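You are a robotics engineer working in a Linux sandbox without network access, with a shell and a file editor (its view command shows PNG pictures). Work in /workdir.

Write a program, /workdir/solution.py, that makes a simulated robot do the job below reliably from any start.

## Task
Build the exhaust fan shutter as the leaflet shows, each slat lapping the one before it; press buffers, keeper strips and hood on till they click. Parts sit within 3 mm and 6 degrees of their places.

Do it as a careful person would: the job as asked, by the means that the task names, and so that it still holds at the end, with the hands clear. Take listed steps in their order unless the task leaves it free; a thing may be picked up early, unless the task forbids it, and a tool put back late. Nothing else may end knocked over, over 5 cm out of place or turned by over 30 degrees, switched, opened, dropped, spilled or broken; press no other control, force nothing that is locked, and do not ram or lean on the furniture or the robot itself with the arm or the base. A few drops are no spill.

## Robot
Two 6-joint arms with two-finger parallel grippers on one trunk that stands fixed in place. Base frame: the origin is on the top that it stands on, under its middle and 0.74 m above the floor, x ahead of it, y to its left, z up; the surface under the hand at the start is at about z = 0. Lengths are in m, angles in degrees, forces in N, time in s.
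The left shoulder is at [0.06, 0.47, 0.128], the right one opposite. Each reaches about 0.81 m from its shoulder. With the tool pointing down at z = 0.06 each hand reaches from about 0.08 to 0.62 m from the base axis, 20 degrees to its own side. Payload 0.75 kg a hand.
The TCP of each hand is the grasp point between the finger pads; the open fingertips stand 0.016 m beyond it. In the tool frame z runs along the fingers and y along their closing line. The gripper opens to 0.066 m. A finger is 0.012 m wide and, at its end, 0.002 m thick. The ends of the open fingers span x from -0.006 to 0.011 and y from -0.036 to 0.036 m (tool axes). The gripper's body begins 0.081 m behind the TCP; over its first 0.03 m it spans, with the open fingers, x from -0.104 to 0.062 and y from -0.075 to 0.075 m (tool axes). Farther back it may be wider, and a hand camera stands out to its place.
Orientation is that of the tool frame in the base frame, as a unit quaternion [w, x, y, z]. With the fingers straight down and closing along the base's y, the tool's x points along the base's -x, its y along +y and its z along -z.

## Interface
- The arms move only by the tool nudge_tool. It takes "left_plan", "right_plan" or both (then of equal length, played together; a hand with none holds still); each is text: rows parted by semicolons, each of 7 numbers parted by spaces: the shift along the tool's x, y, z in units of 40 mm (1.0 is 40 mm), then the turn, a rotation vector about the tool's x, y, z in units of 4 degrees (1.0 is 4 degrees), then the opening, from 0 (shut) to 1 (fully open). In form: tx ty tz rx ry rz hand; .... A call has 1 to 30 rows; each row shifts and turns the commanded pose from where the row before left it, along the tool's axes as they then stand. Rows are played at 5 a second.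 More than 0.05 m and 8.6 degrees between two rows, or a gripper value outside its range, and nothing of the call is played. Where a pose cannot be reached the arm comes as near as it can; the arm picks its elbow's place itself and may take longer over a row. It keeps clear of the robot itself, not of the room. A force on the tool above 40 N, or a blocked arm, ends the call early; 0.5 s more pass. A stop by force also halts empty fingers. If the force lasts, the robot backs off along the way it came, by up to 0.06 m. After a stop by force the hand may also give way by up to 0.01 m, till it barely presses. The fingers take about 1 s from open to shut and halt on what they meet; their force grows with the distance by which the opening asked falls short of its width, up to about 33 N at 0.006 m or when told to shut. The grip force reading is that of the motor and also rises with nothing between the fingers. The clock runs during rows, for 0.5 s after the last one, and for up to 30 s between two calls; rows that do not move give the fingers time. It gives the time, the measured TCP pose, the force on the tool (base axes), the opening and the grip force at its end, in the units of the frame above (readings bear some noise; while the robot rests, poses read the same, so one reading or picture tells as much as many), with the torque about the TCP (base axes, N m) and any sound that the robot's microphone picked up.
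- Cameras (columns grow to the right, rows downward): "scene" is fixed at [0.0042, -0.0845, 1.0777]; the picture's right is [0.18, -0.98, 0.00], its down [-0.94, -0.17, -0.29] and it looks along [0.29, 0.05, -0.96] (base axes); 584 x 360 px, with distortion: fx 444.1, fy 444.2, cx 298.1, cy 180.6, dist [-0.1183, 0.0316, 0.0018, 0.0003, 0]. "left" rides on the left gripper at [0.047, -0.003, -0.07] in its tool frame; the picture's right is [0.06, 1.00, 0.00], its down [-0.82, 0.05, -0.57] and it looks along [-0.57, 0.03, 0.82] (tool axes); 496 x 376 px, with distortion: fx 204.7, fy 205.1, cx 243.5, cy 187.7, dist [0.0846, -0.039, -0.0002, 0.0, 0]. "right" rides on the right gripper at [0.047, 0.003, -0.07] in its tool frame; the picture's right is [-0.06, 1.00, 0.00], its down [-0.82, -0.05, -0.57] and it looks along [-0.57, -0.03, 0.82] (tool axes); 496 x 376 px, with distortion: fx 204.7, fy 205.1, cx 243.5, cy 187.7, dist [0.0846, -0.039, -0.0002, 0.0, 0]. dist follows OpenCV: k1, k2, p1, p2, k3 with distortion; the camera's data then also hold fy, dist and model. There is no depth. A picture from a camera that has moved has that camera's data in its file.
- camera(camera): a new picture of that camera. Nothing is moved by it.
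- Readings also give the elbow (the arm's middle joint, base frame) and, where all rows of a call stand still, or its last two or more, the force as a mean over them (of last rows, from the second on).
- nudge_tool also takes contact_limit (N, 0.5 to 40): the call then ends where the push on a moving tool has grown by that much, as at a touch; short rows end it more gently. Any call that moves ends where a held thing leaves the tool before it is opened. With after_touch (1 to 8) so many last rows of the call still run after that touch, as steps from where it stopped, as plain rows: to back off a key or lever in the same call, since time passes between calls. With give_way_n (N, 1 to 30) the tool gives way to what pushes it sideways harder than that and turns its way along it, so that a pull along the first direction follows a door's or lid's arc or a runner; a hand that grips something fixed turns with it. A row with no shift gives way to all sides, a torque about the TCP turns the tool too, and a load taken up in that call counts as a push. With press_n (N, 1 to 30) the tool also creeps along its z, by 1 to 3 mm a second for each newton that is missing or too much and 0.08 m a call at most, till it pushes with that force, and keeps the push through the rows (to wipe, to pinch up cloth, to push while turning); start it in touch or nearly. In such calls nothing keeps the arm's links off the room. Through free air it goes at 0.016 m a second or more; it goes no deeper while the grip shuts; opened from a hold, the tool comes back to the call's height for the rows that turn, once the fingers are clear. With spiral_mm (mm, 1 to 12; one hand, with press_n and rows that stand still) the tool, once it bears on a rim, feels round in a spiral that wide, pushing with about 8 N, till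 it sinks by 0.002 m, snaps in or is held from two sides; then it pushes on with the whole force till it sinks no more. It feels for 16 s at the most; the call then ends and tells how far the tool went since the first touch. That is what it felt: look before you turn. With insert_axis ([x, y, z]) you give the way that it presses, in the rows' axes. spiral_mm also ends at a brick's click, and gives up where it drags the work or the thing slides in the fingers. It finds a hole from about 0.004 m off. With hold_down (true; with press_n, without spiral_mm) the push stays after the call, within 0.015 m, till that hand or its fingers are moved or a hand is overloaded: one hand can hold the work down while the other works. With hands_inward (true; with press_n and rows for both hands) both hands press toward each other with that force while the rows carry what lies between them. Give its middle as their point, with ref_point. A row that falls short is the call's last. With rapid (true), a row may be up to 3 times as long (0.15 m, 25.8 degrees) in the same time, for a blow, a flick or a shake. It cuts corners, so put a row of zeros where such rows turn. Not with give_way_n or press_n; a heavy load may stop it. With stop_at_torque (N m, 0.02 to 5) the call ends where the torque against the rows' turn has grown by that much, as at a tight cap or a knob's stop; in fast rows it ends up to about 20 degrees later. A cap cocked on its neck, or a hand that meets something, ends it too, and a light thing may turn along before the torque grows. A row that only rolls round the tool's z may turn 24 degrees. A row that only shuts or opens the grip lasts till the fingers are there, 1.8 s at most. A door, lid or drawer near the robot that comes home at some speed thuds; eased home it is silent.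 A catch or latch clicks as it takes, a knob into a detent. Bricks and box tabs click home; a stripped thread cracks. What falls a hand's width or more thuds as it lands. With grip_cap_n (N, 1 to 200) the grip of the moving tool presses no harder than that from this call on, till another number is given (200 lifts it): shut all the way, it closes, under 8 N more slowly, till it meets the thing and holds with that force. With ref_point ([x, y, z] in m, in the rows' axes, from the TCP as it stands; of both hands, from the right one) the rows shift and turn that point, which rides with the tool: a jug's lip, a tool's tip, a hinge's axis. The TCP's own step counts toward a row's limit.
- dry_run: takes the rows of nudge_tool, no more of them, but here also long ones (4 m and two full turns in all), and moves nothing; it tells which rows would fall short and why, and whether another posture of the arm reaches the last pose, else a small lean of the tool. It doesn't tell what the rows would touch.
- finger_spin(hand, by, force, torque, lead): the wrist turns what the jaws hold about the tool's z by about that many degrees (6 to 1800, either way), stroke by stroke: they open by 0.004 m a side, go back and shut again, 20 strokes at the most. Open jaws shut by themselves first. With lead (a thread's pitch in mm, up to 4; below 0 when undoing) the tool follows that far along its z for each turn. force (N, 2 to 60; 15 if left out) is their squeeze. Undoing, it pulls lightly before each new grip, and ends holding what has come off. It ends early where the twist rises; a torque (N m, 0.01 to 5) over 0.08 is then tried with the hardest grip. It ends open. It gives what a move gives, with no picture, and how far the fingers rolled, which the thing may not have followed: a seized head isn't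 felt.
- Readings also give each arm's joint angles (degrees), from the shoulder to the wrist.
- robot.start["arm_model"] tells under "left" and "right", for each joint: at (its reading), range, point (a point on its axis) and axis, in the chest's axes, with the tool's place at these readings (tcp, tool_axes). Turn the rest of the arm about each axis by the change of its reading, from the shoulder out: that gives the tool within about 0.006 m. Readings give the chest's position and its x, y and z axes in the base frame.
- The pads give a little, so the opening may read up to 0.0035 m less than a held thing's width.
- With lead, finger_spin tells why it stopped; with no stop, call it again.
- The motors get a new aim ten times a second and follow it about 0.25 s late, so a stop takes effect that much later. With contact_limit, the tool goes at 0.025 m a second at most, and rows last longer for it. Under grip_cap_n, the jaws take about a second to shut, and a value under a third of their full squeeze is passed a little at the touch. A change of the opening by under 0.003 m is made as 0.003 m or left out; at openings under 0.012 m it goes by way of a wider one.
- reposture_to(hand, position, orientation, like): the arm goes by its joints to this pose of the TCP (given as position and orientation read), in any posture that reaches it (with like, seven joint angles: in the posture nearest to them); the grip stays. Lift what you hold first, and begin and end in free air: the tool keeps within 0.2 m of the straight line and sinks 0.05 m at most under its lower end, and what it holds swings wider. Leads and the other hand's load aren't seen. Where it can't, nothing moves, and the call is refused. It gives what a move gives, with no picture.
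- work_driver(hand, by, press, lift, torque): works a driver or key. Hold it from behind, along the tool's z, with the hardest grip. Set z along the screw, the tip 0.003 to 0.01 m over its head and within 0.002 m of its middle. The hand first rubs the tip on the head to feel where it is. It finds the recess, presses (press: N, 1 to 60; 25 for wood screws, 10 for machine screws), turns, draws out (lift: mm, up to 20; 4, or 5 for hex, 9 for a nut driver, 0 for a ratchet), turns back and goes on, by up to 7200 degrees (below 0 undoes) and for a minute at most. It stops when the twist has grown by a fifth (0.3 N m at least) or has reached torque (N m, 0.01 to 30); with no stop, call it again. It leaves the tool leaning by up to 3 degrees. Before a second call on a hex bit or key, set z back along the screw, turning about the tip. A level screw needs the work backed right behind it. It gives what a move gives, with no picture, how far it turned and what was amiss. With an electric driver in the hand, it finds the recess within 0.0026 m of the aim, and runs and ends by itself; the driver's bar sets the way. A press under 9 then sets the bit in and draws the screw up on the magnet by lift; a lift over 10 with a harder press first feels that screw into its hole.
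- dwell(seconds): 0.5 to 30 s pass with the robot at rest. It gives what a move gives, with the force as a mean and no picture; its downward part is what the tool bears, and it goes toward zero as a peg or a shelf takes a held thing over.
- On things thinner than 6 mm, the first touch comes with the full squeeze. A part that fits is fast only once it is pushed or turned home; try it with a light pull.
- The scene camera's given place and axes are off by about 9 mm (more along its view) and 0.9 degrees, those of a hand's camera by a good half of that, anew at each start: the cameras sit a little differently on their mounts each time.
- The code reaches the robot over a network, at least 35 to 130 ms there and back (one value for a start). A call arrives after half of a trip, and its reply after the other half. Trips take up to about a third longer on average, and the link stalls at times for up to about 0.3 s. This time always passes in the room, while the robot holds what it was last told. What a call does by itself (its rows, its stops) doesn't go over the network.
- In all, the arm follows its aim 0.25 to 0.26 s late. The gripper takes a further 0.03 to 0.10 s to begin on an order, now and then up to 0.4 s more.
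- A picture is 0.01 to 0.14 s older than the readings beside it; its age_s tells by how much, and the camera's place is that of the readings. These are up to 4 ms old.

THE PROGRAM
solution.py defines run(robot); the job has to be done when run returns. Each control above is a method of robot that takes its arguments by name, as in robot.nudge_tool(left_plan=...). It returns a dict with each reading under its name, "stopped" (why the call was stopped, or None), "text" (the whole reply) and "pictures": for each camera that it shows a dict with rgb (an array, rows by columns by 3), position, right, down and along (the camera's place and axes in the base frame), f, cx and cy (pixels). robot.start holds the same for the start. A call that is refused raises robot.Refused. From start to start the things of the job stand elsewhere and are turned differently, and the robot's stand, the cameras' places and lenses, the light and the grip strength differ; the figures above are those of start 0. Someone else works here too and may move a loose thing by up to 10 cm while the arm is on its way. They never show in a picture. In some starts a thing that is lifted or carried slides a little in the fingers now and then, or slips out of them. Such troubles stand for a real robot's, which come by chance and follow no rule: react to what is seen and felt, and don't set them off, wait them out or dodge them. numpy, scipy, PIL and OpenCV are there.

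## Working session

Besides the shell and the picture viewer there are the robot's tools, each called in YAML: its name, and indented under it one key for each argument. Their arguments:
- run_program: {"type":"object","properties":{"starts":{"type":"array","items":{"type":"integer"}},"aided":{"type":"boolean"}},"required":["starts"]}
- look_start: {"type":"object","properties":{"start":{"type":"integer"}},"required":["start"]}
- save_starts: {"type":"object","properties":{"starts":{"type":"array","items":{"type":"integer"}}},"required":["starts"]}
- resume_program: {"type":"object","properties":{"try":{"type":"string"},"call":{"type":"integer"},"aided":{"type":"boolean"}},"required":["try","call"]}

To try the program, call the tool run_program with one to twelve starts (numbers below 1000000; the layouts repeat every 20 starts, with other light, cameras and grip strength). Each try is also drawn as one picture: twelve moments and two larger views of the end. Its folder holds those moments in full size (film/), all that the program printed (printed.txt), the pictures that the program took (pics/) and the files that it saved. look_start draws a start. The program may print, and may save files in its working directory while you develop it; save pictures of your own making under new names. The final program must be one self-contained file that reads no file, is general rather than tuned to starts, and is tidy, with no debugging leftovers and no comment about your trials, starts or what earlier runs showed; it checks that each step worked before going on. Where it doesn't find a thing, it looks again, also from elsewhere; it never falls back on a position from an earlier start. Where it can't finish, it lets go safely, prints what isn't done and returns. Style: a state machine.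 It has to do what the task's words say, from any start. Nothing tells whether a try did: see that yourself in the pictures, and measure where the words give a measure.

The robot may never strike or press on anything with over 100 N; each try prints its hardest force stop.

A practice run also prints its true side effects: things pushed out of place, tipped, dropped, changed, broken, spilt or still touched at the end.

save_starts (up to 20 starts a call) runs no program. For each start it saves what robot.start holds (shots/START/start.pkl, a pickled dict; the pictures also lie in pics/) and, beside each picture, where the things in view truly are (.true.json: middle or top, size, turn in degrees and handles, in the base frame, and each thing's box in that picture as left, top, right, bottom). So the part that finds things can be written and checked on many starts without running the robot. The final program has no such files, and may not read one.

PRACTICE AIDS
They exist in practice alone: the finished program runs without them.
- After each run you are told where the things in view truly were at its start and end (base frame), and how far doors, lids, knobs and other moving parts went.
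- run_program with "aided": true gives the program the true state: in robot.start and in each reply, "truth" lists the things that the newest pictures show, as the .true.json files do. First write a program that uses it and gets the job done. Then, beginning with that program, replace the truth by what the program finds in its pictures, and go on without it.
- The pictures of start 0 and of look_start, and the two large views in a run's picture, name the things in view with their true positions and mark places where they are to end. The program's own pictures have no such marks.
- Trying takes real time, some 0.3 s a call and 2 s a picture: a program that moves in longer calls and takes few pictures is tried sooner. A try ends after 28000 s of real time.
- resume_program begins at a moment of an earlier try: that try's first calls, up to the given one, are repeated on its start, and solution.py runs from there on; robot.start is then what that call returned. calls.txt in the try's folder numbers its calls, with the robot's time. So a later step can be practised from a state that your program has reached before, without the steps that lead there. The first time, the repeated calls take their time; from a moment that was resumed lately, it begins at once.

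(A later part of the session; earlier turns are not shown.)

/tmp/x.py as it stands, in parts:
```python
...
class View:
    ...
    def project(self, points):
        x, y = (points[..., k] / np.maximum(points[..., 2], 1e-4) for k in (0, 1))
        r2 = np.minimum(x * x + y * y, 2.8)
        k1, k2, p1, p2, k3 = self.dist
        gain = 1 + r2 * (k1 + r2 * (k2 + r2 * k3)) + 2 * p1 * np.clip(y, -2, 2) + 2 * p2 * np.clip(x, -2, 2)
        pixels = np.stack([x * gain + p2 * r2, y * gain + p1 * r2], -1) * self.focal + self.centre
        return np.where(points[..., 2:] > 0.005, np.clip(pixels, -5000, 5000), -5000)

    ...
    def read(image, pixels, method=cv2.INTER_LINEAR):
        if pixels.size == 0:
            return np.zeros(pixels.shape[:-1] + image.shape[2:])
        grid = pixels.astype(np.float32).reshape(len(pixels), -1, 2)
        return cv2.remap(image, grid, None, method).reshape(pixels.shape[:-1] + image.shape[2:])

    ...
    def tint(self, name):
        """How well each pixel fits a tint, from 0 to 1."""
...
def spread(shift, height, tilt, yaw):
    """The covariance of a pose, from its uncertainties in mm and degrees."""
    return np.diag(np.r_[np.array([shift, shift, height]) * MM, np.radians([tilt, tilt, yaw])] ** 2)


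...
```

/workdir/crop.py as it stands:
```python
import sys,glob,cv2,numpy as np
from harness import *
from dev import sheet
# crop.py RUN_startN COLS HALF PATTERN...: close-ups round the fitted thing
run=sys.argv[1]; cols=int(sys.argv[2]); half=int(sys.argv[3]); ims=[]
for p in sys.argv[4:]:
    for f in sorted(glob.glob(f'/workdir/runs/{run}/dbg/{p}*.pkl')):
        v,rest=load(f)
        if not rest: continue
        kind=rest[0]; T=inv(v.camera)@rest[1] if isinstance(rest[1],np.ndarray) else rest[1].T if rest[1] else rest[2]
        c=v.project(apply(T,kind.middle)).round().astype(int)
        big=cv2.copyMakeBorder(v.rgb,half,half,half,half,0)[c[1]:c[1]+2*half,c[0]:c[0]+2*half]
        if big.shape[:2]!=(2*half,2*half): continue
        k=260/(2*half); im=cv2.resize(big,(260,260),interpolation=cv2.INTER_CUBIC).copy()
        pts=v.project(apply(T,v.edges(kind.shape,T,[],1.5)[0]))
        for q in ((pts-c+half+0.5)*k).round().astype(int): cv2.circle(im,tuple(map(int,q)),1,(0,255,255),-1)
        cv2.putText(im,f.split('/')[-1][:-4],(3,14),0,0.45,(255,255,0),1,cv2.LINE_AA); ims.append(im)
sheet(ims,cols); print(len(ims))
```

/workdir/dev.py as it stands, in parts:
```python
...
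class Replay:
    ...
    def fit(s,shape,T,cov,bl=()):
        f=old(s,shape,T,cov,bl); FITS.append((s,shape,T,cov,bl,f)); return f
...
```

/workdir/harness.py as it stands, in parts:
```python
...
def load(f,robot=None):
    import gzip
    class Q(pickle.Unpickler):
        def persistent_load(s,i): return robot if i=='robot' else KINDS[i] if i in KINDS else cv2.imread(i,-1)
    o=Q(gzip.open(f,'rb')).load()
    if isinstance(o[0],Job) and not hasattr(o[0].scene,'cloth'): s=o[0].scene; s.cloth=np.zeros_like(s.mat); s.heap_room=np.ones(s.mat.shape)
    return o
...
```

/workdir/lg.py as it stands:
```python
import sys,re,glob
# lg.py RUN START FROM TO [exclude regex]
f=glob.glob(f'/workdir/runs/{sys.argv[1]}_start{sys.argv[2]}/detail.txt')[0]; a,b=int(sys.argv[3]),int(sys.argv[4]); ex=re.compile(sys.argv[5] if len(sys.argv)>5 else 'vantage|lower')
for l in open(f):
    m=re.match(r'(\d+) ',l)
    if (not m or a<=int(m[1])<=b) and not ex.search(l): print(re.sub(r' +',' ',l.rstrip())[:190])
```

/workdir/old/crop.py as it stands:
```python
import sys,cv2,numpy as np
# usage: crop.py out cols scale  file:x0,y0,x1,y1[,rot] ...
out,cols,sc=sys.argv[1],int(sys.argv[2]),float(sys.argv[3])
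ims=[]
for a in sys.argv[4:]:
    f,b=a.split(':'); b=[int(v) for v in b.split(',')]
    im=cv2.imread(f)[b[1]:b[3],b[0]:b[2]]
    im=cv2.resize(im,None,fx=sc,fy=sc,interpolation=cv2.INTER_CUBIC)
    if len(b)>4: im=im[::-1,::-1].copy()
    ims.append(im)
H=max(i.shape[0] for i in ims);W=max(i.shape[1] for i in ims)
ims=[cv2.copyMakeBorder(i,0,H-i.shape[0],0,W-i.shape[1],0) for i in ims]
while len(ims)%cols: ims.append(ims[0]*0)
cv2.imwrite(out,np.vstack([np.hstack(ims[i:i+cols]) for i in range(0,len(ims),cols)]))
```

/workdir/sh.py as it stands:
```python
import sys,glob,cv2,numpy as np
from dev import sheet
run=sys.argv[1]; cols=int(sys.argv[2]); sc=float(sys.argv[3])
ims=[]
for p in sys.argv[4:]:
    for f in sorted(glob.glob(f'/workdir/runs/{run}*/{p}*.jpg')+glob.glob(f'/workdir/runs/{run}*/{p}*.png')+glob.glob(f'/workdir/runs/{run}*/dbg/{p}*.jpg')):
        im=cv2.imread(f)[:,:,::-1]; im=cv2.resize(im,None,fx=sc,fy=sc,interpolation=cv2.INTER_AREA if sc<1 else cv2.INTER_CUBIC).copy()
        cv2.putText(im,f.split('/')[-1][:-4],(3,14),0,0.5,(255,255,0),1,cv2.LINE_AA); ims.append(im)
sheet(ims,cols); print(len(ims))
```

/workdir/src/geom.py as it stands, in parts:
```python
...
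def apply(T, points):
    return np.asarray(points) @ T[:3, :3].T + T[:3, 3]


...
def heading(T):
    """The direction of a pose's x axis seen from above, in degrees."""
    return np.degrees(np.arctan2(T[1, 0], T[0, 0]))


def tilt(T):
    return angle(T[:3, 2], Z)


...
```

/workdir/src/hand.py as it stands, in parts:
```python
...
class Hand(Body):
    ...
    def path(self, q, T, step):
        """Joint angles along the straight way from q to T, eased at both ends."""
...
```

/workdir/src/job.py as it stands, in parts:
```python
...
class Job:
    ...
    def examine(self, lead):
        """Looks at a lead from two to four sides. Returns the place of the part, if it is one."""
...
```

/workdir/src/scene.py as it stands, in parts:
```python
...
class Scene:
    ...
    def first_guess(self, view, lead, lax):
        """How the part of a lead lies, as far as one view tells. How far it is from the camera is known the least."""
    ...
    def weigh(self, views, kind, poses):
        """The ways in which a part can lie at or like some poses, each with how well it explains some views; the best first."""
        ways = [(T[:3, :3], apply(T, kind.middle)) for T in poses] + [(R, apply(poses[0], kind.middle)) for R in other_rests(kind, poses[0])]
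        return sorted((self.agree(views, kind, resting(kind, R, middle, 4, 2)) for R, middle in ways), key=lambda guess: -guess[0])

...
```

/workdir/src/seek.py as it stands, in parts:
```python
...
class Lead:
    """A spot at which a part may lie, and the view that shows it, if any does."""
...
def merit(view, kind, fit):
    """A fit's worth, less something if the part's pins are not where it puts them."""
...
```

```bash
cd /workdir; ls runs | tail -16; python lg.py 042 414 130 300 'vantage|lower|leads' | cut -c1-190 | head -140
```

```text
038_start308
038_start310
038_start314
038_start316
042_start402
042_start403
042_start404
042_start408
042_start409
042_start410
042_start411
042_start412
042_start414
042_start415
042_start418
042_start419
134 held W0.68 m0.77 w0.60 c0.62 s1.9 n554 [ 0.5 -0.5 -0.9 -3.8 -3.1 -0.9]
134 sight frame W0.83 m0.81 w0.70 c1.00 s0.3 n235 [ 0.2 -0. -0.2 -0. -0. -0.1]
134 off [[0.5, -1.3, -0.6], [-0.7, -0.0, 0.2]]
134 STATE release insect screen 0 t=286.6 real=552
137 STATE check insect screen 0 t=293.6 real=564
139 sight frame W0.93 m0.92 w0.88 c1.00 s0.7 n550 [-0.3 -0.1 0. -0.1 -0.1 -0. ]
139 seated W0.65 m0.79 w0.58 c0.43 s0.9 n345 [-0.1 -0.4 -0.6 0.1 -0.1 -0.8]
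139 check [[1.0, -0.5, -0.8], [-0.8, 1.3, -0.3]] 0.152 False
139 STATE next_part insect screen 1 t=296.7 real=571
141 sight frame W0.90 m0.89 w0.82 c1.00 s0.6 n560 [0.1 0.1 0.2 0. 0. 0.2]
141 STATE find buffer 1 t=300.1 real=578
144 examine buffer 0.826 0 0.887 [90, 89, 74, 73, 63, 35] at [195, -461, 5] -2 2
146 examine buffer 0.695 0 0.924 [91, 91, 91, 75, 68, 39, 37] at [196, -461, 3] -2 1
146 sight buffer W0.95 m0.97 w0.97 c0.91 s1.3 n34 [ 0.9 0.6 -1. 0.7 -1.8 7.5]
146 sight buffer W0.89 m0.95 w0.94 c0.74 s1.1 n48 [-1. -0.2 1.6 -1.1 1.2 0.7]
146 hollow -1.95
146 check [[44.5, 584.7, -20.9]] 1.86 False
146 STATE pick buffer 1 t=319.3 real=605
146 pick right 2.62 -1 0 28 0 0 0.013
148 sight buffer W0.96 m0.98 w0.98 c0.90 s1.0 n43 [ 0.6 0.3 2. -0.1 -0. 0.4]
154 grip 10.6 12.1
156 held W0.85 m0.95 w0.93 c0.58 s0.6 n27 [ 0. -0.2 0.3 -1. -0.1 -0. ]
156 STATE route buffer 1 t=333.7 real=623
156 route 0.834 12.2
156 STATE insert buffer 1 t=333.7 real=623
158 held W0.84 m0.94 w0.93 c0.55 s0.3 n25 [ 0.1 -0.1 -0. 0.2 0.1 -0. ]
158 sight frame W0.69 m0.71 w0.44 c0.89 s1.0 n212 [ 0.4 -0.2 0.6 -0.1 -0.2 0. ]
158 sight frame W0.69 m0.71 w0.44 c0.89 s0.9 n212 [ 0.4 -0.2 0.5 -0.1 -0.2 0.1]
158 sight frame W0.69 m0.71 w0.44 c0.90 s0.9 n211 [-0. 0.1 0.5 -0.1 -0.2 -0. ]
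158 off [[1.2, 5.2, 23.0]]
167 held W0.83 m0.94 w0.93 c0.52 s0.2 n25 [0.1 0. 0.1 0. 0. 0. ]
167 sight frame W0.56 m0.68 w0.18 c0.78 s2.7 n194 [ 0. -0.1 -0.5 -0.2 0.7 0.1]
167 sight frame W0.57 m0.68 w0.19 c0.78 s2.6 n194 [ 0.1 -0.1 -0.5 -0.2 0.7 0.2]
167 PRINT buffer, insert: the frame is not where it was
167 STATE recover buffer 1 t=352.7 real=671
169 STATE route buffer 1 t=359.6 real=681
169 route 0.811 12.2
169 STATE insert buffer 1 t=359.6 real=682
171 held W0.82 m0.94 w0.94 c0.48 s0.6 n26 [-0. 0.1 -0.4 0. 0. 0. ]
171 sight frame W0.59 m0.68 w0.26 c0.76 s0.6 n182 [ 0.6 -0. -0.1 -0. -0.1 0.1]
171 sight frame W0.59 m0.68 w0.25 c0.76 s0.3 n181 [ 0.6 -0. -0.1 0. -0.1 0.1]
171 off [[0.4, -1.1, 33.7]]
180 held W0.85 m0.95 w0.94 c0.57 s0.4 n26 [ 0.1 -0. 0.2 0. 0. 0. ]
180 sight frame W0.60 m0.70 w0.26 c0.77 s1.3 n188 [ 0.4 -0.1 0.7 -0. 0.1 0.1]
180 sight frame W0.60 m0.70 w0.26 c0.77 s1.1 n188 [ 0.4 -0.1 0.7 -0. 0.1 0.1]
180 off [[0.6, -1.9, 11.5]]
187 held W0.85 m0.95 w0.94 c0.56 s0.2 n26 [-0. 0. -0.1 0. 0. 0. ]
187 sight frame W0.58 m0.69 w0.15 c0.80 s1.3 n198 [ 0. 0. 0.1 -0. 0.3 -0. ]
187 sight frame W0.59 m0.70 w0.17 c0.80 s1.3 n198 [ 0. 0. 0.2 -0.1 0.3 -0. ]
187 off [[-0.3, 0.0, 10.5]]
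196 held W0.84 m0.94 w0.93 c0.56 s0.9 n25 [-0. -0.1 0.6 -0. -0. 0. ]
196 sight frame W0.60 m0.73 w0.18 c0.79 s1.6 n207 [ 0.6 0.1 0.9 0.1 -0.1 -0.2]
196 sight frame W0.60 m0.73 w0.17 c0.79 s1.6 n207 [ 0.6 0.1 1. 0.1 -0.1 -0.2]
196 off [[0.3, 0.0, 1.1]]
196 STATE release buffer 1 t=396.9 real=764
197 press 12 [1.1 0.7 9.6] [242.31 113.75 37.7 ]
198 press 20 [ 1.7 1.3 15.8] [242.37 113.62 37.59]
199 ! None heard: snap
199 press 28 [ 1.3 3.2 20. ] [242.44 113.38 36.55]
202 STATE check buffer 1 t=410.7 real=788
204 sight frame W0.90 m0.89 w0.81 c1.00 s0.8 n508 [-1. -1.4 0.1 -0. -0.1 0.7]
204 seated W0.88 m0.94 w0.93 c0.71 s0.6 n30 [-0.4 0.2 0.7 -0.3 -0. 0. ]
204 check [[0.0, 0.0, 0.0]] 0 True
204 STATE next_part buffer 2 t=413.8 real=794
206 sight frame W0.84 m0.81 w0.75 c1.00 s0.5 n492 [ 0.1 -0.4 -0.1 -0.1 -0. 0. ]
206 STATE find buffer 2 t=417.4 real=799
208 examine buffer 0.892 0 0.917 [92, 92, 90, 87, 87, 80] at [211, -114, 0] -3 90
210 examine buffer 0.839 0 0.892 [90, 90, 89, 89, 75, 74, 70] at [212, -110, 4] -91 91
210 sight buffer W0.92 m0.93 w0.92 c0.89 s0.4 n50 [ 0.8 0.5 0.4 -0.5 0.1 1.1]
210 sight buffer W0.92 m0.97 w0.96 c0.78 s0.2 n62 [-0.6 -0. -0. -0. 0. -0.8]
212 sight buffer W0.83 m0.89 w0.83 c0.73 s1.7 n64 [-0.5 0.3 1.6 -0.8 0. -1. ]
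215 sight buffer W0.58 m0.64 w0.60 c0.47 s1.6 n53 [-0.3 -0.3 0.1 1.2 0.1 0.3]
218 sight buffer W0.85 m0.90 w0.87 c0.72 s0.6 n64 [-0.1 0.1 0.5 -0.3 -0. -0. ]
218 hollow -1.57
218 check [[108.3, 238.0, -13.0]] 91.8 False
218 STATE pick buffer 2 t=449.5 real=846
218 pick left 19 1 -0.0025 28 0 0 0.013
221 sight buffer W0.95 m0.97 w0.96 c0.93 s1.2 n51 [ 0.4 -1.1 1.3 0.3 -0.2 0.2]
229 grip 10.6 11.9
231 held W0.96 m0.98 w0.97 c0.95 s1.7 n47 [-0.4 -0.3 0.1 1.1 0. 0. ]
231 STATE route buffer 2 t=476.3 real=886
231 route inf 13.6
231 STATE set_down buffer 2 t=476.3 real=886
231 parking 4.68 [[-0.66 -0.5 0.56 0.36] [-0.38 0.87 0.32 0.4 ] [-0.64 0. -0.77 0.02] [ 0. 0. 0. 1. ]]
232 ! stopped in row 18 (left hand): the held thing left the tool; the commanded pose is now the measured one stopped in row 18 (left hand): the held thing left the tool; the commanded pose 
232 PRINT buffer, set_down: the left arm was stopped: stopped in row 18 (left hand): the held thing left the tool; the commanded pose is now the measured one
232 STATE recover buffer 2 t=482.2 real=899
234 STATE find buffer 2 t=485.2 real=903
236 examine buffer 0.77 0 0.883 [89, 89, 83, 73, 71, 65] at [332, 255, 17] 65 90
238 examine buffer 0.891 0 0.909 [90, 90, 90, 90, 89, 77, 71] at [332, 254, 17] 67 88
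238 sight buffer W0.96 m0.96 w0.94 c0.96 s1.2 n61 [ 0.6 -1.3 0.1 1. -1.5 0.8]
238 sight buffer W0.93 m0.94 w0.88 c0.96 s0.6 n32 [-0.2 1.7 1.2 0.2 0. 0.1]
240 sight buffer W0.42 m0.49 w0.42 c0.30 s1.3 n63 [ 0.6 -0.8 -1.1 -0.3 -0.1 -0.8]
243 sight buffer W0.97 m0.99 w0.98 c0.94 s1.1 n54 [ 1.2 0.4 -0.8 0.3 -0.3 0.6]
246 sight buffer W0.44 m0.50 w0.46 c0.30 s1.1 n63 [-0.1 -1. -0.9 0.2 -0.3 0.1]
249 sight buffer W0.96 m0.96 w0.94 c0.98 s0.9 n62 [ 0. -0.4 0. 0.2 -0.1 0.7]
249 hollow -0.591
249 check [[-14.7, -124.8, -3.4]] 87 False
249 STATE pick buffer 2 t=531.2 real=965
249 pick left 15.7 -1 0 -40 0 0 0.013
252 sight buffer W0.15 m0.22 w0.17 c0.00 s1.3 n75 [ 1.9 -0.3 -0.1 -0.4 0.2 -0.2]
252 PRINT buffer, pick: it is not where it was
252 STATE recover buffer 2 t=544.2 real=990
254 STATE survey buffer 2 t=547.4 real=993
276 STATE find buffer 2 t=584.5 real=1046
279 examine buffer 0.899 0 0.807 [84, 83, 81, 78, 72, 68] at [334, 254, 17] 44 88
281 examine buffer 0.905 0 0.924 [88, 88, 88, 88, 87, 82, 78] at [333, 254, 17] 52 87
281 sight buffer W0.97 m0.98 w0.97 c0.95 s0.6 n62 [-0.7 -0.1 0.2 0.8 -0.2 -0.1]
281 sight buffer W0.85 m0.88 w0.82 c0.84 s0.3 n68 [ 0.6 0.1 -0.2 -0.2 0.3 0.1]
283 sight buffer W0.44 m0.51 w0.45 c0.30 s0.7 n63 [ 0.6 -0. -0.4 0.1 -0.1 -0.2]
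286 sight buffer W0.97 m0.98 w0.98 c0.94 s1.2 n54 [-0. -0.6 -1.4 -0.1 0.3 0.4]
289 sight buffer W0.41 m0.47 w0.43 c0.27 s0.8 n63 [ 0. -0.2 -0.6 -0.4 0.3 0.1]
292 sight buffer W0.95 m0.95 w0.92 c0.99 s0.7 n62 [-0.5 -0. 0.1 0.1 0.1 0.4]
292 hollow -0.548
292 check [[-15.1, -124.9, -2.9]] 86.8 False
292 STATE pick buffer 2 t=632.5 real=1102
292 pick left 17.3 1 0.0025 20 0 0 0.013
294 sight buffer W0.90 m0.91 w0.89 c0.88 s1.0 n60 [-0.3 0. 0.5 0.3 -0.4 -0.1]
296 PRINT buffer, pick: something is in the fingers' way
296 STATE recover buffer 2 t=642.9 real=1120
298 STATE find buffer 2 t=646.0 real=1125
300 examine buffer 0.881 0 0.943 [94, 94, 93, 92, 75, 71] at [330, 255, 17] 45 89
```

```bash
cd /workdir; python lg.py 042 414 292 520 'vantage|leads|sight|STATE' | cut -c1-190 | head -70; python crop.py 042_start414 6 70 0236 0238_*exam 0240 0252 0294 0300 0313 032 0414 0439 0510
```

```text
292 hollow -0.548
292 check [[-15.1, -124.9, -2.9]] 86.8 False
292 pick left 17.3 1 0.0025 20 0 0 0.013
296 lower 12.7 [-1.11 -1.52 12.74 -0.14 -0.09 -0.39] F [-1.8 1.2 9.4]
296 lower 12.7 [-1.11 -1.52 12.74 -0.14 -0.09 -0.39] F [-1.8 1.2 9.4]
296 PRINT buffer, pick: something is in the fingers' way
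300 examine buffer 0.881 0 0.943 [94, 94, 93, 92, 75, 71] at [330, 255, 17] 45 89
302 examine buffer 0.898 0 0.944 [94, 94, 94, 94, 94, 76, 75] at [330, 254, 17] 66 90
314 hollow 0.417
314 check [[-20.8, -134.1, -2.6]] 90.3 False
314 pick left 15.6 1 0 35 0 0 0.013
320 lower 10.9 [ 0.76 0.52 10.95 -0.59 -0.08 -0.27] F [ 1.1 -2.6 -0.9]
321 lower 7.12 [-0.11 1.36 7.29 -1.17 -0.02 -0.55] F [ 1.5 -1.3 -1.2]
322 lower 5.62 [-0.1 0.34 5.84 -1.52 0.01 -0.66] F [ 0. -0.1 6.4]
323 lower 5.16 [ 0.39 -0.11 5.33 -1.59 -0.37 -0.72] F [-4.9 2.3 14.8]
323 PRINT buffer, pick: something is in the fingers' way
327 examine buffer 0.938 0 0.89 [89, 89, 86, 86, 77, 77] at [330, 255, 14] -117 90
329 examine buffer 0.596 0 0.355 [75, 74, 74, 63, 62, 54, 9] at [330, 256, 11] -165 91
331 PRINT buffer, find: not found
357 changes []
360 examine buffer 0.875 0 0.83 [84, 84, 81, 80, 72, 69] at [330, 254, 16] -14 90
362 examine buffer 0.926 0 0.926 [87, 87, 87, 87, 76, 72, 61] at [330, 254, 16] 30 90
367 hollow -1
367 check [[-11.7, -125.7, -3.0]] 89.9 False
367 pick left 18.5 -1 -0.0025 -28 0 0 0.013
370 PRINT buffer, pick: it is not where it was
396 examine buffer 0.883 0 0.782 [81, 81, 79, 77, 72, 72] at [329, 254, 15] -2 90
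398 examine buffer 0.928 0 0.894 [84, 84, 84, 84, 83, 78, 73] at [330, 255, 16] -82 90
409 hollow 0.39
409 check [[-20.5, -134.2, -3.3]] 89.6 False
409 pick left 15.9 -1 0 -40 0 0 0.013
414 lower 9.2 [ 0.87 -0.49 9.19 -0.19 -0.23 -0.02] F [ 1.5 -0.9 2.9]
415 lower 6.81 [ 0.45 -0.04 6.8 0.11 -0. 0.01] F [0.8 0.6 6.2]
416 lower 6.32 [ 0.64 -0.39 6.28 0.13 -0.4 0.11] F [-1.4 2.9 13.1]
416 PRINT buffer, pick: something is in the fingers' way
420 examine buffer 0.898 0 0.934 [94, 93, 91, 91, 66, 63] at [329, 254, 14] 53 88
422 examine buffer 0.897 0 0.87 [90, 90, 90, 90, 89, 70, 68] at [329, 254, 13] 39 89
434 hollow 0.0892
434 check [[-18.9, -133.9, -3.7]] 91.2 False
434 pick left 21 1 0 28 0 0 0.007
439 lower 9.89 [ 0.75 0.22 9.87 0.05 -0.1 -0.12] F [ 0.9 -0.5 2.9]
440 lower 6.8 [ 0.79 0.7 6.74 0.46 0.08 -0.11] F [-0.8 0.1 4.1]
441 lower 6.39 [0.99 0.5 6.34 0.36 0. 0.02] F [-2.7 2.4 12.2]
441 PRINT buffer, pick: something is in the fingers' way
445 examine buffer 0.921 0 0.915 [92, 91, 91, 84, 77, 75] at [329, 252, 13] -131 91
447 examine buffer 0.915 0 0.892 [91, 91, 90, 90, 90, 78, 77] at [328, 253, 15] 50 88
458 hollow -0.238
458 check [[-11.1, -124.3, -4.0]] 88.1 False
458 pick left 24.9 1 0.0025 28 0 0 0.007
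462 lower 11.2 [-0.01 0.4 11.23 0.09 0.04 -0.18] F [0.5 0.5 1. ]
463 lower 8.51 [-0.84 -0.74 8.41 -0.23 0.6 0.07] F [-1.4 0.2 5.2]
464 lower 7.93 [-0.64 -2.02 7.82 -0.53 0.23 -0.42] F [-3. 1.2 12.9]
464 PRINT buffer, pick: something is in the fingers' way
468 examine buffer 0.901 0 0.896 [89, 88, 88, 86, 74, 65] at [328, 253, 15] 53 89
470 examine buffer 0.914 0 0.877 [87, 87, 87, 87, 86, 76, 72] at [329, 253, 15] 44 89
481 hollow 0.085
481 check [[-18.4, -133.7, -3.2]] 91.2 False
481 pick left 23.1 -1 0.0025 -40 0 0 0.007
487 lower 10.2 [-0.33 -0.33 10.34 -1.1 0.33 -0.14] F [ 2. -2.5 -0.1]
488 lower 7.61 [ 0.23 0.31 7.77 -1.58 0.05 -0.63] F [ 1.3 -1.5 -0.6]
489 lower 6.55 [ 0.69 -0.11 6.64 -1.33 -0.58 -1.03] F [-3.2 2.1 12.9]
489 PRINT buffer, pick: something is in the fingers' way
493 examine buffer 0.903 0 0.943 [94, 93, 92, 88, 71, 65] at [328, 253, 12] 51 90
495 examine buffer 0.916 0 0.896 [91, 91, 91, 91, 90, 76, 75] at [328, 253, 14] 54 89
506 hollow 0.453
506 check [[-17.7, -134.1, -3.7]] 90.8 False
506 pick left 23.1 -1 0 -28 0 0 0.007
510 lower 10 [ 0.9 0.02 10.05 -0.1 0.01 -0.34] F [ 0.2 -0.3 0.8]
511 lower 7.23 [ 0.57 0.27 7.23 0.09 0.06 -0.13] F [-1.5 0.1 7.3]
512 lower 6.84 [ 0.85 -0.09 6.81 0.21 -0.4 -0.01] F [-3.4 1.4 15.7]
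8
```

View /workdir/v/m.png

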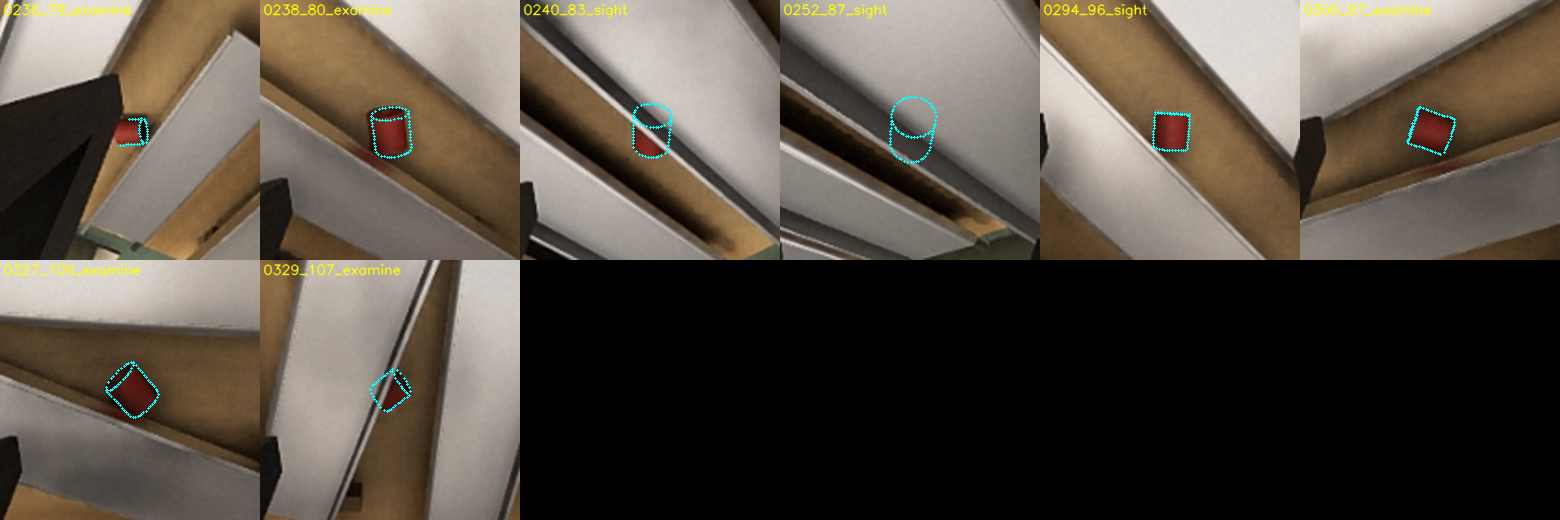

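```bash
cd /workdir; python lg.py 042 409 385 700 'vantage|lower|sight|held|off' | cut -c1-190 | head -110; python lg.py 042 402 590 660 'vantage|lower|leads' | cut -c1-190 | head -60
```

```text
386 grip 35.8 37
388 STATE route slat 6 t=740.4 real=1301
388 route 0.915 12.1
388 STATE insert slat 6 t=740.4 real=1301
403 STATE release slat 6 t=758.7 real=1341
406 STATE check slat 6 t=764.5 real=1352
408 seated W0.81 m0.81 w0.69 c1.00 s2.6 n213 [ 0.1 -0.2 -1.6 2. 1.3 0.2]
408 check [[-0.0, 0.3, -0.3], [0.0, -0.4, -3.9]] 2.42 False
408 STATE next_part slat 7 t=766.6 real=1357
410 STATE find slat 7 t=769.5 real=1363
410 leads [(0.42, [0.491, -0.214]), (0.41, [0.314, -0.268]), (0.34, [0.5, -0.244]), (0.32, [0.509, -0.334])]
414 examine slat 0.657 90 0.411 [46, 44, 40, 35, 32] at [493, -177, 8] -90 27
416 examine slat 0.531 90 0.369 [55, 54, 34, 32, 29] at [487, -177, 4] 90 111
420 examine slat 0.629 90 0.394 [42, 40, 36, 31, 30] at [491, -178, 21] 89 175
422 examine slat 0.499 90 0.304 [38, 34, 34, 30, 29, 19] at [488, -177, 13] -90 34
422 PRINT slat, find: not found
422 STATE recover slat 7 t=804.8 real=1421
424 STATE survey slat 7 t=810.0 real=1426
445 STATE find slat 7 t=843.1 real=1468
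448 changes []
448 leads [(0.91, [0.431, 0.323]), (0.78, [0.494, -0.172]), (0.4, [0.344, -0.268]), (0.37, [0.497, -0.214]), (0.37, [0.314, -0.271]), (0.34, [0.5, -0.124])]
451 examine slat 0.891 90 0.724 [73, 72, 57, 57, 44] at [431, 323, 24] -90 0
453 examine slat 0.891 90 0.85 [79, 79, 79, 57, 55, 50] at [431, 323, 25] -90 1
455 examine slat 0.883 90 0.8 [79, 79, 79, 62, 50, 48] at [432, 323, 24] -90 0
458 examine slat 0.629 90 0.612 [62, 61, 33, 32] at [484, -175, 3] 88 103
461 examine slat 0.474 84 0.63 [59, 58, 54, 28, 5] at [487, -177, 2] 90 110
463 examine slat 0.624 90 0.454 [53, 50, 30, 27, -3] at [484, -177, 1] 90 99
465 examine slat 0.302 0 0.307 [31, 28, 17, -1] at [302, -271, 20] 180 54
469 examine slat 0.613 90 0.564 [60, 56, 42, 40] at [482, -177, 4] -91 69
471 examine slat 0.52 90 0.659 [56, 49, 49, 40, 39] at [487, -178, 2] 90 114
473 examine slat 0.667 90 0.465 [52, 47, 30, 28, -7] at [483, -177, 1] -90 69
475 PRINT slat, find: not found
475 STATE recover slat 7 t=946.0 real=1624
477 STATE survey slat 7 t=949.5 real=1628
498 STATE find slat 7 t=982.4 real=1675
500 changes [(0.32, [0.305, -0.043], np.float64(0.0))]
500 leads [(0.9, [0.431, 0.323]), (0.8, [0.491, -0.178]), (0.41, [0.314, -0.268]), (0.36, [0.626, -0.166]), (0.35, [0.491, -0.13]), (0.34, [0.353, -0.271]), (0.32, [0.509, -0.274])]
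504 examine slat 0.32 0 0.519 [57, 22, 13, 0] at [305, -50, 14] -1 148
506 examine slat 1 0 0.29 [34, 25, 21, 20, 19] at [294, -55, 12] 178 23
509 examine slat 0.894 90 0.72 [72, 72, 56, 56, 44] at [431, 323, 24] -89 1
511 examine slat 0.891 90 0.864 [79, 79, 79, 60, 56, 51] at [431, 323, 24] -90 0
513 examine slat 0.882 90 0.79 [79, 79, 79, 62, 51, 49] at [432, 323, 24] -90 0
516 examine slat 0.656 90 0.427 [42, 36, 33, 28] at [492, -179, 9] -89 28
522 examine slat 0.663 90 0.582 [60, 58, 45, 30] at [480, -176, 9] 92 97
524 examine slat 0.519 90 0.65 [56, 56, 53, 38, 32] at [487, -177, 2] 90 111
526 examine slat 0.633 90 0.432 [50, 45, 32, 29, -1] at [483, -177, 1] 90 98
528 examine slat 0.325 174 0.339 [35, 33, 25, -4] at [303, -278, 32] -1 120
532 examine slat 0.537 90 0.452 [44, 41, 30, 22] at [483, -168, 7] 91 64
534 examine slat 0.568 90 0.623 [53, 53, 47, 37, 7] at [480, -177, 1] 90 89
534 PRINT slat, find: not found
534 STATE recover slat 7 t=1105.4 real=1873
536 STATE survey slat 7 t=1111.7 real=1877
557 STATE find slat 7 t=1140.9 real=1911
559 changes []
559 leads [(0.92, [0.431, 0.323]), (0.7, [0.491, -0.166]), (0.43, [0.314, -0.271]), (0.34, [0.509, -0.34]), (0.31, [0.356, -0.265]), (0.28, [0.314, -0.58])]
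562 examine slat 0.888 90 0.741 [74, 74, 60, 57, 46] at [431, 323, 24] -89 0
564 examine slat 0.888 90 0.839 [79, 79, 79, 58, 57, 51] at [431, 323, 24] -90 1
566 examine slat 0.882 90 0.781 [79, 79, 79, 61, 50, 50] at [432, 323, 24] -90 0
569 examine slat 0.66 90 0.478 [54, 49, 41, 35] at [478, -181, 16] -84 71
571 examine slat 0.532 90 0.569 [58, 40, 37, 36, 35] at [485, -177, 3] -90 61
573 examine slat 0.617 90 0.498 [42, 37, 33, 31, 29] at [491, -177, 5] 90 129
581 PRINT slat, find: not found
581 STATE recover slat 7 t=1223.1 real=2024
583 STATE survey slat 7 t=1226.3 real=2027
604 STATE find slat 7 t=1258.5 real=2073
607 changes []
607 leads [(0.91, [0.431, 0.323]), (0.79, [0.494, -0.172]), (0.41, [0.35, -0.268]), (0.4, [0.314, -0.271]), (0.37, [0.5, -0.22]), (0.33, [0.5, -0.124])]
610 examine slat 0.887 90 0.743 [74, 74, 59, 55, 46] at [431, 323, 24] -89 1
612 examine slat 0.889 90 0.842 [80, 80, 80, 59, 57, 51] at [431, 323, 24] -90 1
614 examine slat 0.882 90 0.797 [79, 79, 79, 61, 50, 50] at [432, 323, 24] -90 0
617 examine slat 0.637 90 0.418 [71, 56, 31, 30] at [483, -177, 1] 90 94
620 examine slat 0.526 90 0.542 [62, 53, 42, 40, 34] at [484, -177, 2] 90 99
622 examine slat 0.537 90 0.473 [54, 39, 35, 31, 30] at [484, -177, 2] 90 99
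624 examine slat 0.3 174 0.288 [31, 29, 18, 6] at [315, -278, 30] 172 97
630 examine slat 0.593 90 0.525 [56, 47, 46, 38] at [480, -178, 7] 89 91
632 examine slat 0.518 90 0.652 [58, 53, 50, 47, 41] at [481, -177, 1] 90 94
634 examine slat 0.769 90 0.481 [51, 49, 38, 30, 24] at [482, -177, 1] -90 74
636 examine slat 0.607 90 0.569 [57, 56, 47, 32] at [495, -176, 5] -90 64
638 examine slat 0.553 90 0.599 [53, 53, 51, 46, 42] at [481, -177, 19] 90 65
638 PRINT slat, find: not found
638 STATE recover slat 7 t=1375.2 real=2238
640 STATE survey slat 7 t=1381.5 real=2244
661 STATE find slat 7 t=1413.8 real=2286
663 changes []
663 leads [(0.9, [0.431, 0.323]), (0.81, [0.491, -0.178]), (0.41, [0.314, -0.268]), (0.36, [0.353, -0.271]), (0.35, [0.491, -0.133]), (0.34, [0.626, -0.166]), (0.34, [0.509, -0.274])]
666 examine slat 0.887 90 0.73 [73, 73, 59, 56, 45] at [431, 323, 24] -89 1
668 examine slat 0.891 90 0.861 [80, 80, 80, 60, 57, 51] at [432, 323, 25] -90 1
668 check [[-255.7, -262.8, -8.1], [-96.7, -422.8, -7.3]] 3.72 False
668 STATE pick slat 7 t=1440.2 real=2322
668 pick left 0.435 -1 0.028 0 0 0 0.013
677 grip 35.9 36.8
679 STATE route slat 7 t=1455.6 real=2343
679 route 0.367 12.1
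679 STATE insert slat 7 t=1455.6 real=2343
591 sight keeper strip W0.93 m0.93 w0.88 c0.96 s0.7 n182 [-0.3 0. -0.3 -0.3 -0.4 -0.1]
601 grip 16.9 19.4
603 held W0.93 m0.96 w0.94 c0.86 s1.2 n165 [ 0.2 -0.1 2.3 -0.4 0.5 -0.5]
603 STATE route keeper strip 9 t=1048.9 real=1823
603 route 0.266 12.5
603 STATE insert keeper strip 9 t=1048.9 real=1824
605 held W0.90 m0.94 w0.90 c0.83 s0.6 n164 [ 0.3 0.3 -0.6 0.2 -0.8 0.1]
605 sight frame W0.84 m0.87 w0.62 c0.99 s0.5 n168 [-0.2 0. 0.1 0.1 0. -0.1]
605 off [[28.2, 2.4, 29.1], [28.1, 2.4, 31.3]]
614 held W0.92 m0.96 w0.92 c0.84 s0.9 n163 [-0.2 -0.4 0.6 -0.3 0.3 -0. ]
614 sight frame W0.68 m0.85 w0.26 c1.00 s4.7 n55 [ 0.1 0.1 -3.3 -0.5 -0.2 0. ]
614 whole frame W0.54 m0.59 w0.38 c0.63 s1.4 n380 [-0.4 0.8 0.1 0. -0.1 -0.2]
614 sight frame W0.66 m0.84 w0.04 c1.00 s2.4 n54 [-0.1 0.3 -1.7 0. -0. 0.1]
614 whole frame W0.57 m0.61 w0.38 c0.66 s0.5 n381 [-0.4 0.8 -0. 0. -0.1 -0.2]
614 PRINT keeper strip, insert: the frame is not where it was
614 STATE recover keeper strip 9 t=1063.0 real=1864
616 STATE route keeper strip 9 t=1076.5 real=1879
616 route 0.228 12.5
616 STATE insert keeper strip 9 t=1076.5 real=1879
618 held W0.89 m0.93 w0.84 c0.85 s0.5 n164 [ 0.1 0.4 -0.6 0.3 0. 0.1]
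618 sight frame W0.86 m0.89 w0.66 c1.00 s0.7 n164 [-0.1 -0.1 0.4 0. -0. -0. ]
618 off [[30.7, -0.5, 34.8], [30.5, -0.5, 34.8]]
627 held W0.90 m0.93 w0.89 c0.86 s0.2 n221 [-0. -0. 0.1 -0.1 0. 0. ]
627 sight frame W0.66 m0.82 w0.05 c0.99 s1.0 n60 [-0.1 0. -0.2 0.1 -0.1 0.2]
627 sight frame W0.67 m0.82 w0.05 c0.98 s0.5 n60 [-0.1 0. -0.1 0.1 -0.1 0.2]
627 off [[0.1, 1.1, 11.9], [-0.2, 1.1, 12.6]]
634 held W0.90 m0.93 w0.88 c0.84 s0.2 n219 [-0. 0. -0.1 -0. -0.1 0. ]
634 sight frame W0.68 m0.84 w0.04 c1.00 s0.9 n55 [ 0. 0.1 -0.6 -0.1 -0. 0. ]
634 sight frame W0.73 m0.89 w0.16 c1.00 s1.7 n81 [-0. 0.1 -1.2 -0.2 0. 0. ]
634 whole frame W0.53 m0.59 w0.25 c0.72 s1.8 n385 [-0.3 0.4 0.3 -0. -0.3 -0.3]
634 off [[0.4, -0.7, 14.2], [0.4, -0.8, 11.6]]
641 held W0.91 m0.95 w0.89 c0.86 s0.8 n219 [-0.1 -0.4 0.3 -0.4 -0.5 -0. ]
641 sight frame W0.64 m0.82 w0.04 c1.00 s3.2 n55 [-0.1 0.2 -2. -0.2 0.1 0. ]
641 whole frame W0.51 m0.56 w0.26 c0.68 s1.6 n369 [-0.8 0.7 0.2 0.1 0. -0.1]
641 sight frame W0.64 m0.81 w0.04 c1.00 s3.3 n54 [-0.2 0.2 -2.2 -0.3 0.1 0. ]
641 whole frame W0.52 m0.57 w0.26 c0.68 s0.5 n371 [-0.7 0.7 0.2 0.1 -0. -0.2]
641 PRINT keeper strip, insert: the frame is not where it was
641 STATE recover keeper strip 9 t=1122.7 real=1979
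643 STATE set_down keeper strip 9 t=1136.9 real=1996
643 parking 5.51 [[-0. -1. 0. 0.41] [-0.98 0. 0.17 -0. ] [-0.17 0. -0.98 0.02] [ 0. 0. 0. 1. ]]
655 STATE find keeper strip 9 t=1153.5 real=2020
658 sight frame W0.95 m0.95 w0.91 c1.00 s0.8 n260 [ 0.2 -0.6 -0.2 -0.1 -0.1 -0.1]
658 changes [(0.83, [0.398, 0.032], np.float64(90.0))]
660 examine keeper strip 0.757 90 0.937 [83, 83, 83, 68, 63] at [416, 30, 6] 90 13
660 sight keeper strip W0.93 m0.92 w0.89 c0.98 s0.7 n194 [ 1.4 -0. -0.1 0.4 -4. -0.1]
660 sight keeper strip W0.85 m0.91 w0.89 c0.74 s1.9 n147 [-2.3 0.2 -0.3 -0.9 12.2 -0.5]
660 check [[-57.1, -0.7, -33.2], [-71.0, -1.3, -35.0]] 15.5 False
660 STATE pick keeper strip 9 t=1167.7 real=2042
660 pick left 0.405 1 0.038 0 0 0 0.013
```

```bash
cd /workdir; python crop.py 042_start409 3 130 0451 0453 0455 0666 0668_*exam 0458; cat > t67.py <<'EOF'
from harness import *
import glob
job,_=load('runs/042_start409/ck/0445_find.pkl')
for n in('0451','0453','0455'):
    v,rest=load(glob.glob(f'runs/042_start409/dbg/{n}*examine.pkl')[0])
    T=rest[1]; s=job.scene
    # the scene's world must know this stance's body
    v.stance.body=[h for h in job.hands if h.side==v.stance.body.side][0]
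    for kind in(SLAT,HOOD):
        sc,P=s.first_guess(v,Lead(kind,apply(T,SLAT.middle),heading(T)),1)
        f=v.fit(kind.shape,inv(v.camera)@P,spread(.5,.5,.5,.5))
        print(n,kind.name,round(sc,2),(apply(P,kind.middle)*1e3).round(),round(tilt(P)),'m%.2f w%.2f c%.2f'%(f.match,f.weakest,f.colour),'merit %.2f'%merit(v,kind,f), v.read(v.tint('black'),v.project(apply(f.T,SLAT.pins))) if kind is SLAT else '', v.read(v.image,v.project(apply(f.T,SLAT.pins))).round() if kind is SLAT else '')
EOF
python t67.py
```

```text
6
0451 slat 0.72 [431. 323.  24.] 0 m0.78 w0.63 c0.76 merit 0.72 [0.82 1.  ] [[63. 54. 45.]
 [55. 43. 30.]]
0451 hood 0.68 [434. 323.  13.] 63 m0.75 w0.64 c1.00 merit 0.77  
0453 slat 0.85 [431. 323.  25.] 2 m0.91 w0.84 c0.98 merit 0.85 [0.22 1.  ] [[90. 73. 54.]
 [40. 34. 29.]]
0453 hood 0.92 [430. 322.  10.] 85 m0.94 w0.81 c1.00 merit 0.92  
0455 slat 0.8 [432. 323.  23.] 1 m0.84 w0.74 c0.98 merit 0.80 [0.29 1.  ] [[83. 69. 51.]
 [38. 34. 30.]]
0455 hood 0.84 [434. 321.  11.] 84 m0.86 w0.72 c0.97 merit 0.85  
```

View /workdir/v/m.png

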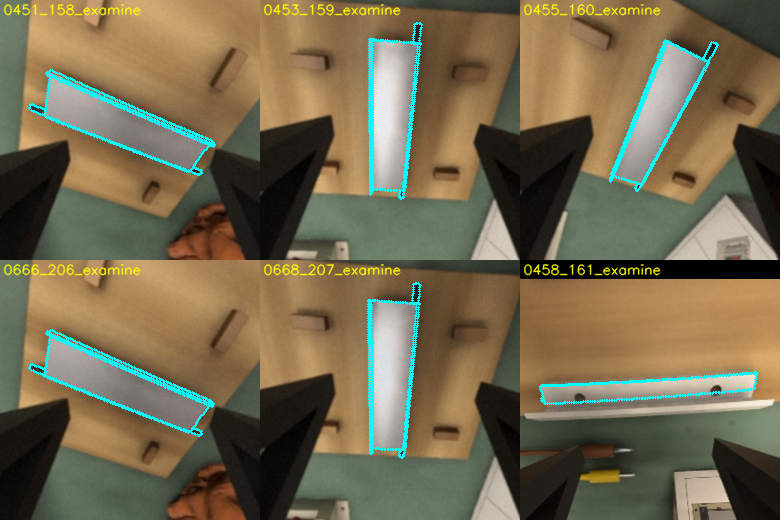

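```bash
cd /workdir; cat > t68.py <<'EOF'
from harness import *
import glob,re
for run in sorted(glob.glob('runs/03[0-9]_*')+glob.glob('runs/04*')):
    if not os.path.exists(run+'/detail.txt'): continue
    L=open(run+'/detail.txt').read().splitlines()
    groups=[]; cur=[]
    for l in L:
        m=re.match(r'(\d+) +examine slat \S+ \S+ (\S+) \[(-?\d+).*at \[(-?\d+), (-?\d+), (-?\d+)\]',l)
        if m:
            r=(int(m[1]),float(m[2]),int(m[3])/100,np.array([int(m[4]),int(m[5]),int(m[6])]))
            if cur and np.linalg.norm(cur[-1][3]-r[3])>30: groups.append(cur); cur=[]
            cur.append(r)
        elif 'vantage' not in l and cur: groups.append(cur); cur=[]
    for g in groups:
        if not 0.62<=g[-1][2]<0.81 or len(g)<2: continue
        ck=[f for f in sorted(glob.glob(run+'/ck/*_find.pkl')) if int(os.path.basename(f)[:4])<=g[0][0]][-1]
        try: job,_=load(ck)
        except Exception: continue
        views=[]
        for r in g[::-1]:
            v,rest=load(glob.glob(f'{run}/dbg/{r[0]:04d}*examine.pkl')[0])
            v.stance.body=[h for h in job.hands if h.side==v.stance.body.side][0]; views.append(v)
            if len(views)==1: T=rest[1]
        s=job.scene
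        one,P=s.first_guess(views[0],Lead(HOOD,apply(T,SLAT.middle),heading(T)),1)
        many=s.weigh(views,HOOD,[P])[0][0]
        print(run[5:],g[-1][0],len(g),g[-1][3],'slat alone %.2f all %.2f | hood alone %.2f all %.2f'%(g[-1][1],g[-1][2],one,many),'REJ old' if one>max(g[-1][1:3]) else '','REJ new' if many>g[-1][2] else '',flush=True)
EOF
time python t68.py
```

```text
030_start10 585 3 [461 275  23] slat alone 0.75 all 0.77 | hood alone 0.74 all 0.64  
030_start15 572 3 [349 206  18] slat alone 0.69 all 0.77 | hood alone 0.72 all 0.70  
030_start15 977 3 [255 155  25] slat alone 0.59 all 0.71 | hood alone 0.58 all 0.73  REJ new
030_start16 425 3 [323 184   9] slat alone 0.77 all 0.79 | hood alone 0.74 all 0.75  
030_start16 645 2 [455 240  18] slat alone 0.75 all 0.80 | hood alone 0.83 all 0.86 REJ old REJ new
030_start19 510 2 [442 285  22] slat alone 0.70 all 0.80 | hood alone 0.70 all 0.75  
034_start19 588 3 [255 155  25] slat alone 0.63 all 0.74 | hood alone 0.68 all 0.72  
037_start217 271 2 [264 298  24] slat alone 0.85 all 0.80 | hood alone 0.90 all 0.77 REJ old 
037_start217 391 3 [456 298  24] slat alone 0.81 all 0.77 | hood alone 0.84 all 0.71 REJ old 
038_start304 484 3 [248 313  23] slat alone 0.70 all 0.76 | hood alone 0.69 all 0.75  
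038_start304 576 2 [445 234  18] slat alone 0.79 all 0.80 | hood alone 0.81 all 0.72 REJ old 
038_start304 620 2 [184 312  23] slat alone 0.85 all 0.80 | hood alone 0.94 all 0.80 REJ old REJ new
038_start316 308 2 [413 298  24] slat alone 0.85 all 0.80 | hood alone 0.90 all 0.77 REJ old 
042_start409 246 3 [368 323  24] slat alone 0.68 all 0.73 | hood alone 0.71 all 0.73  
042_start409 280 3 [432 323  24] slat alone 0.80 all 0.79 | hood alone 0.85 all 0.77 REJ old 
042_start409 286 3 [304 322  24] slat alone 0.66 all 0.73 | hood alone 0.72 all 0.71  
042_start409 322 3 [496 323  24] slat alone 0.80 all 0.78 | hood alone 0.84 all 0.80 REJ old REJ new
042_start409 328 3 [240 322  23] slat alone 0.69 all 0.74 | hood alone 0.71 all 0.72  
042_start409 376 3 [496 324  24] slat alone 0.66 all 0.73 | hood alone 0.71 all 0.74  REJ new
042_start409 455 3 [432 323  24] slat alone 0.80 all 0.79 | hood alone 0.84 all 0.76 REJ old 
042_start409 513 3 [432 323  24] slat alone 0.79 all 0.79 | hood alone 0.84 all 0.76 REJ old 
042_start409 566 3 [432 323  24] slat alone 0.78 all 0.79 | hood alone 0.86 all 0.78 REJ old 
042_start409 614 3 [432 323  24] slat alone 0.80 all 0.79 | hood alone 0.83 all 0.75 REJ old 
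042_start409 668 2 [432 323  25] slat alone 0.86 all 0.80 | hood alone 0.89 all 0.75 REJ old 
042_start419 297 3 [299 311  24] slat alone 0.78 all 0.79 | hood alone 0.73 all 0.76  
042_start419 333 3 [236 315  24] slat alone 0.72 all 0.77 | hood alone 0.62 all 0.73  
042_start419 375 3 [363 306  24] slat alone 0.76 all 0.78 | hood alone 0.63 all 0.74  
042_start419 409 3 [433 287  23] slat alone 0.75 all 0.78 | hood alone 0.74 all 0.76  
042_start419 450 2 [491 297  24] slat alone 0.84 all 0.80 | hood alone 0.91 all 0.81 REJ old REJ new
real	2m18.357s
user	2m15.183s
sys	0m1.685s
```

```bash
cd /workdir; sed -i "s#glob.glob('runs/03\[0-9\]_\*')+glob.glob('runs/04\*')#glob.glob('runs/0[1234]*')#; s#if not 0.62<=g\[-1\]\[2\]<0.81 or len(g)<2: continue#if not 0.58<=g[-1][2] or g[-1][3][1]>-100: continue#" t68.py; time python t68.py 2>&1 | tail -30
```

```text
037_start204 588 1 [ 185 -240   71] slat alone 0.57 all 0.68 | hood alone 0.39 all 0.50  
real	0m2.801s
user	0m2.733s
sys	0m0.147s
```

```bash
cd /workdir; python sh.py 042_start402 3 0.52 0614_*sight 0614_*whole 0641_*whole 2>&1 | tail -1; cp v/m.png v/m1.png; python sh.py 042_start414 2 0.7 0167_*sight 0196_*sight
```

```text
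6
4
```

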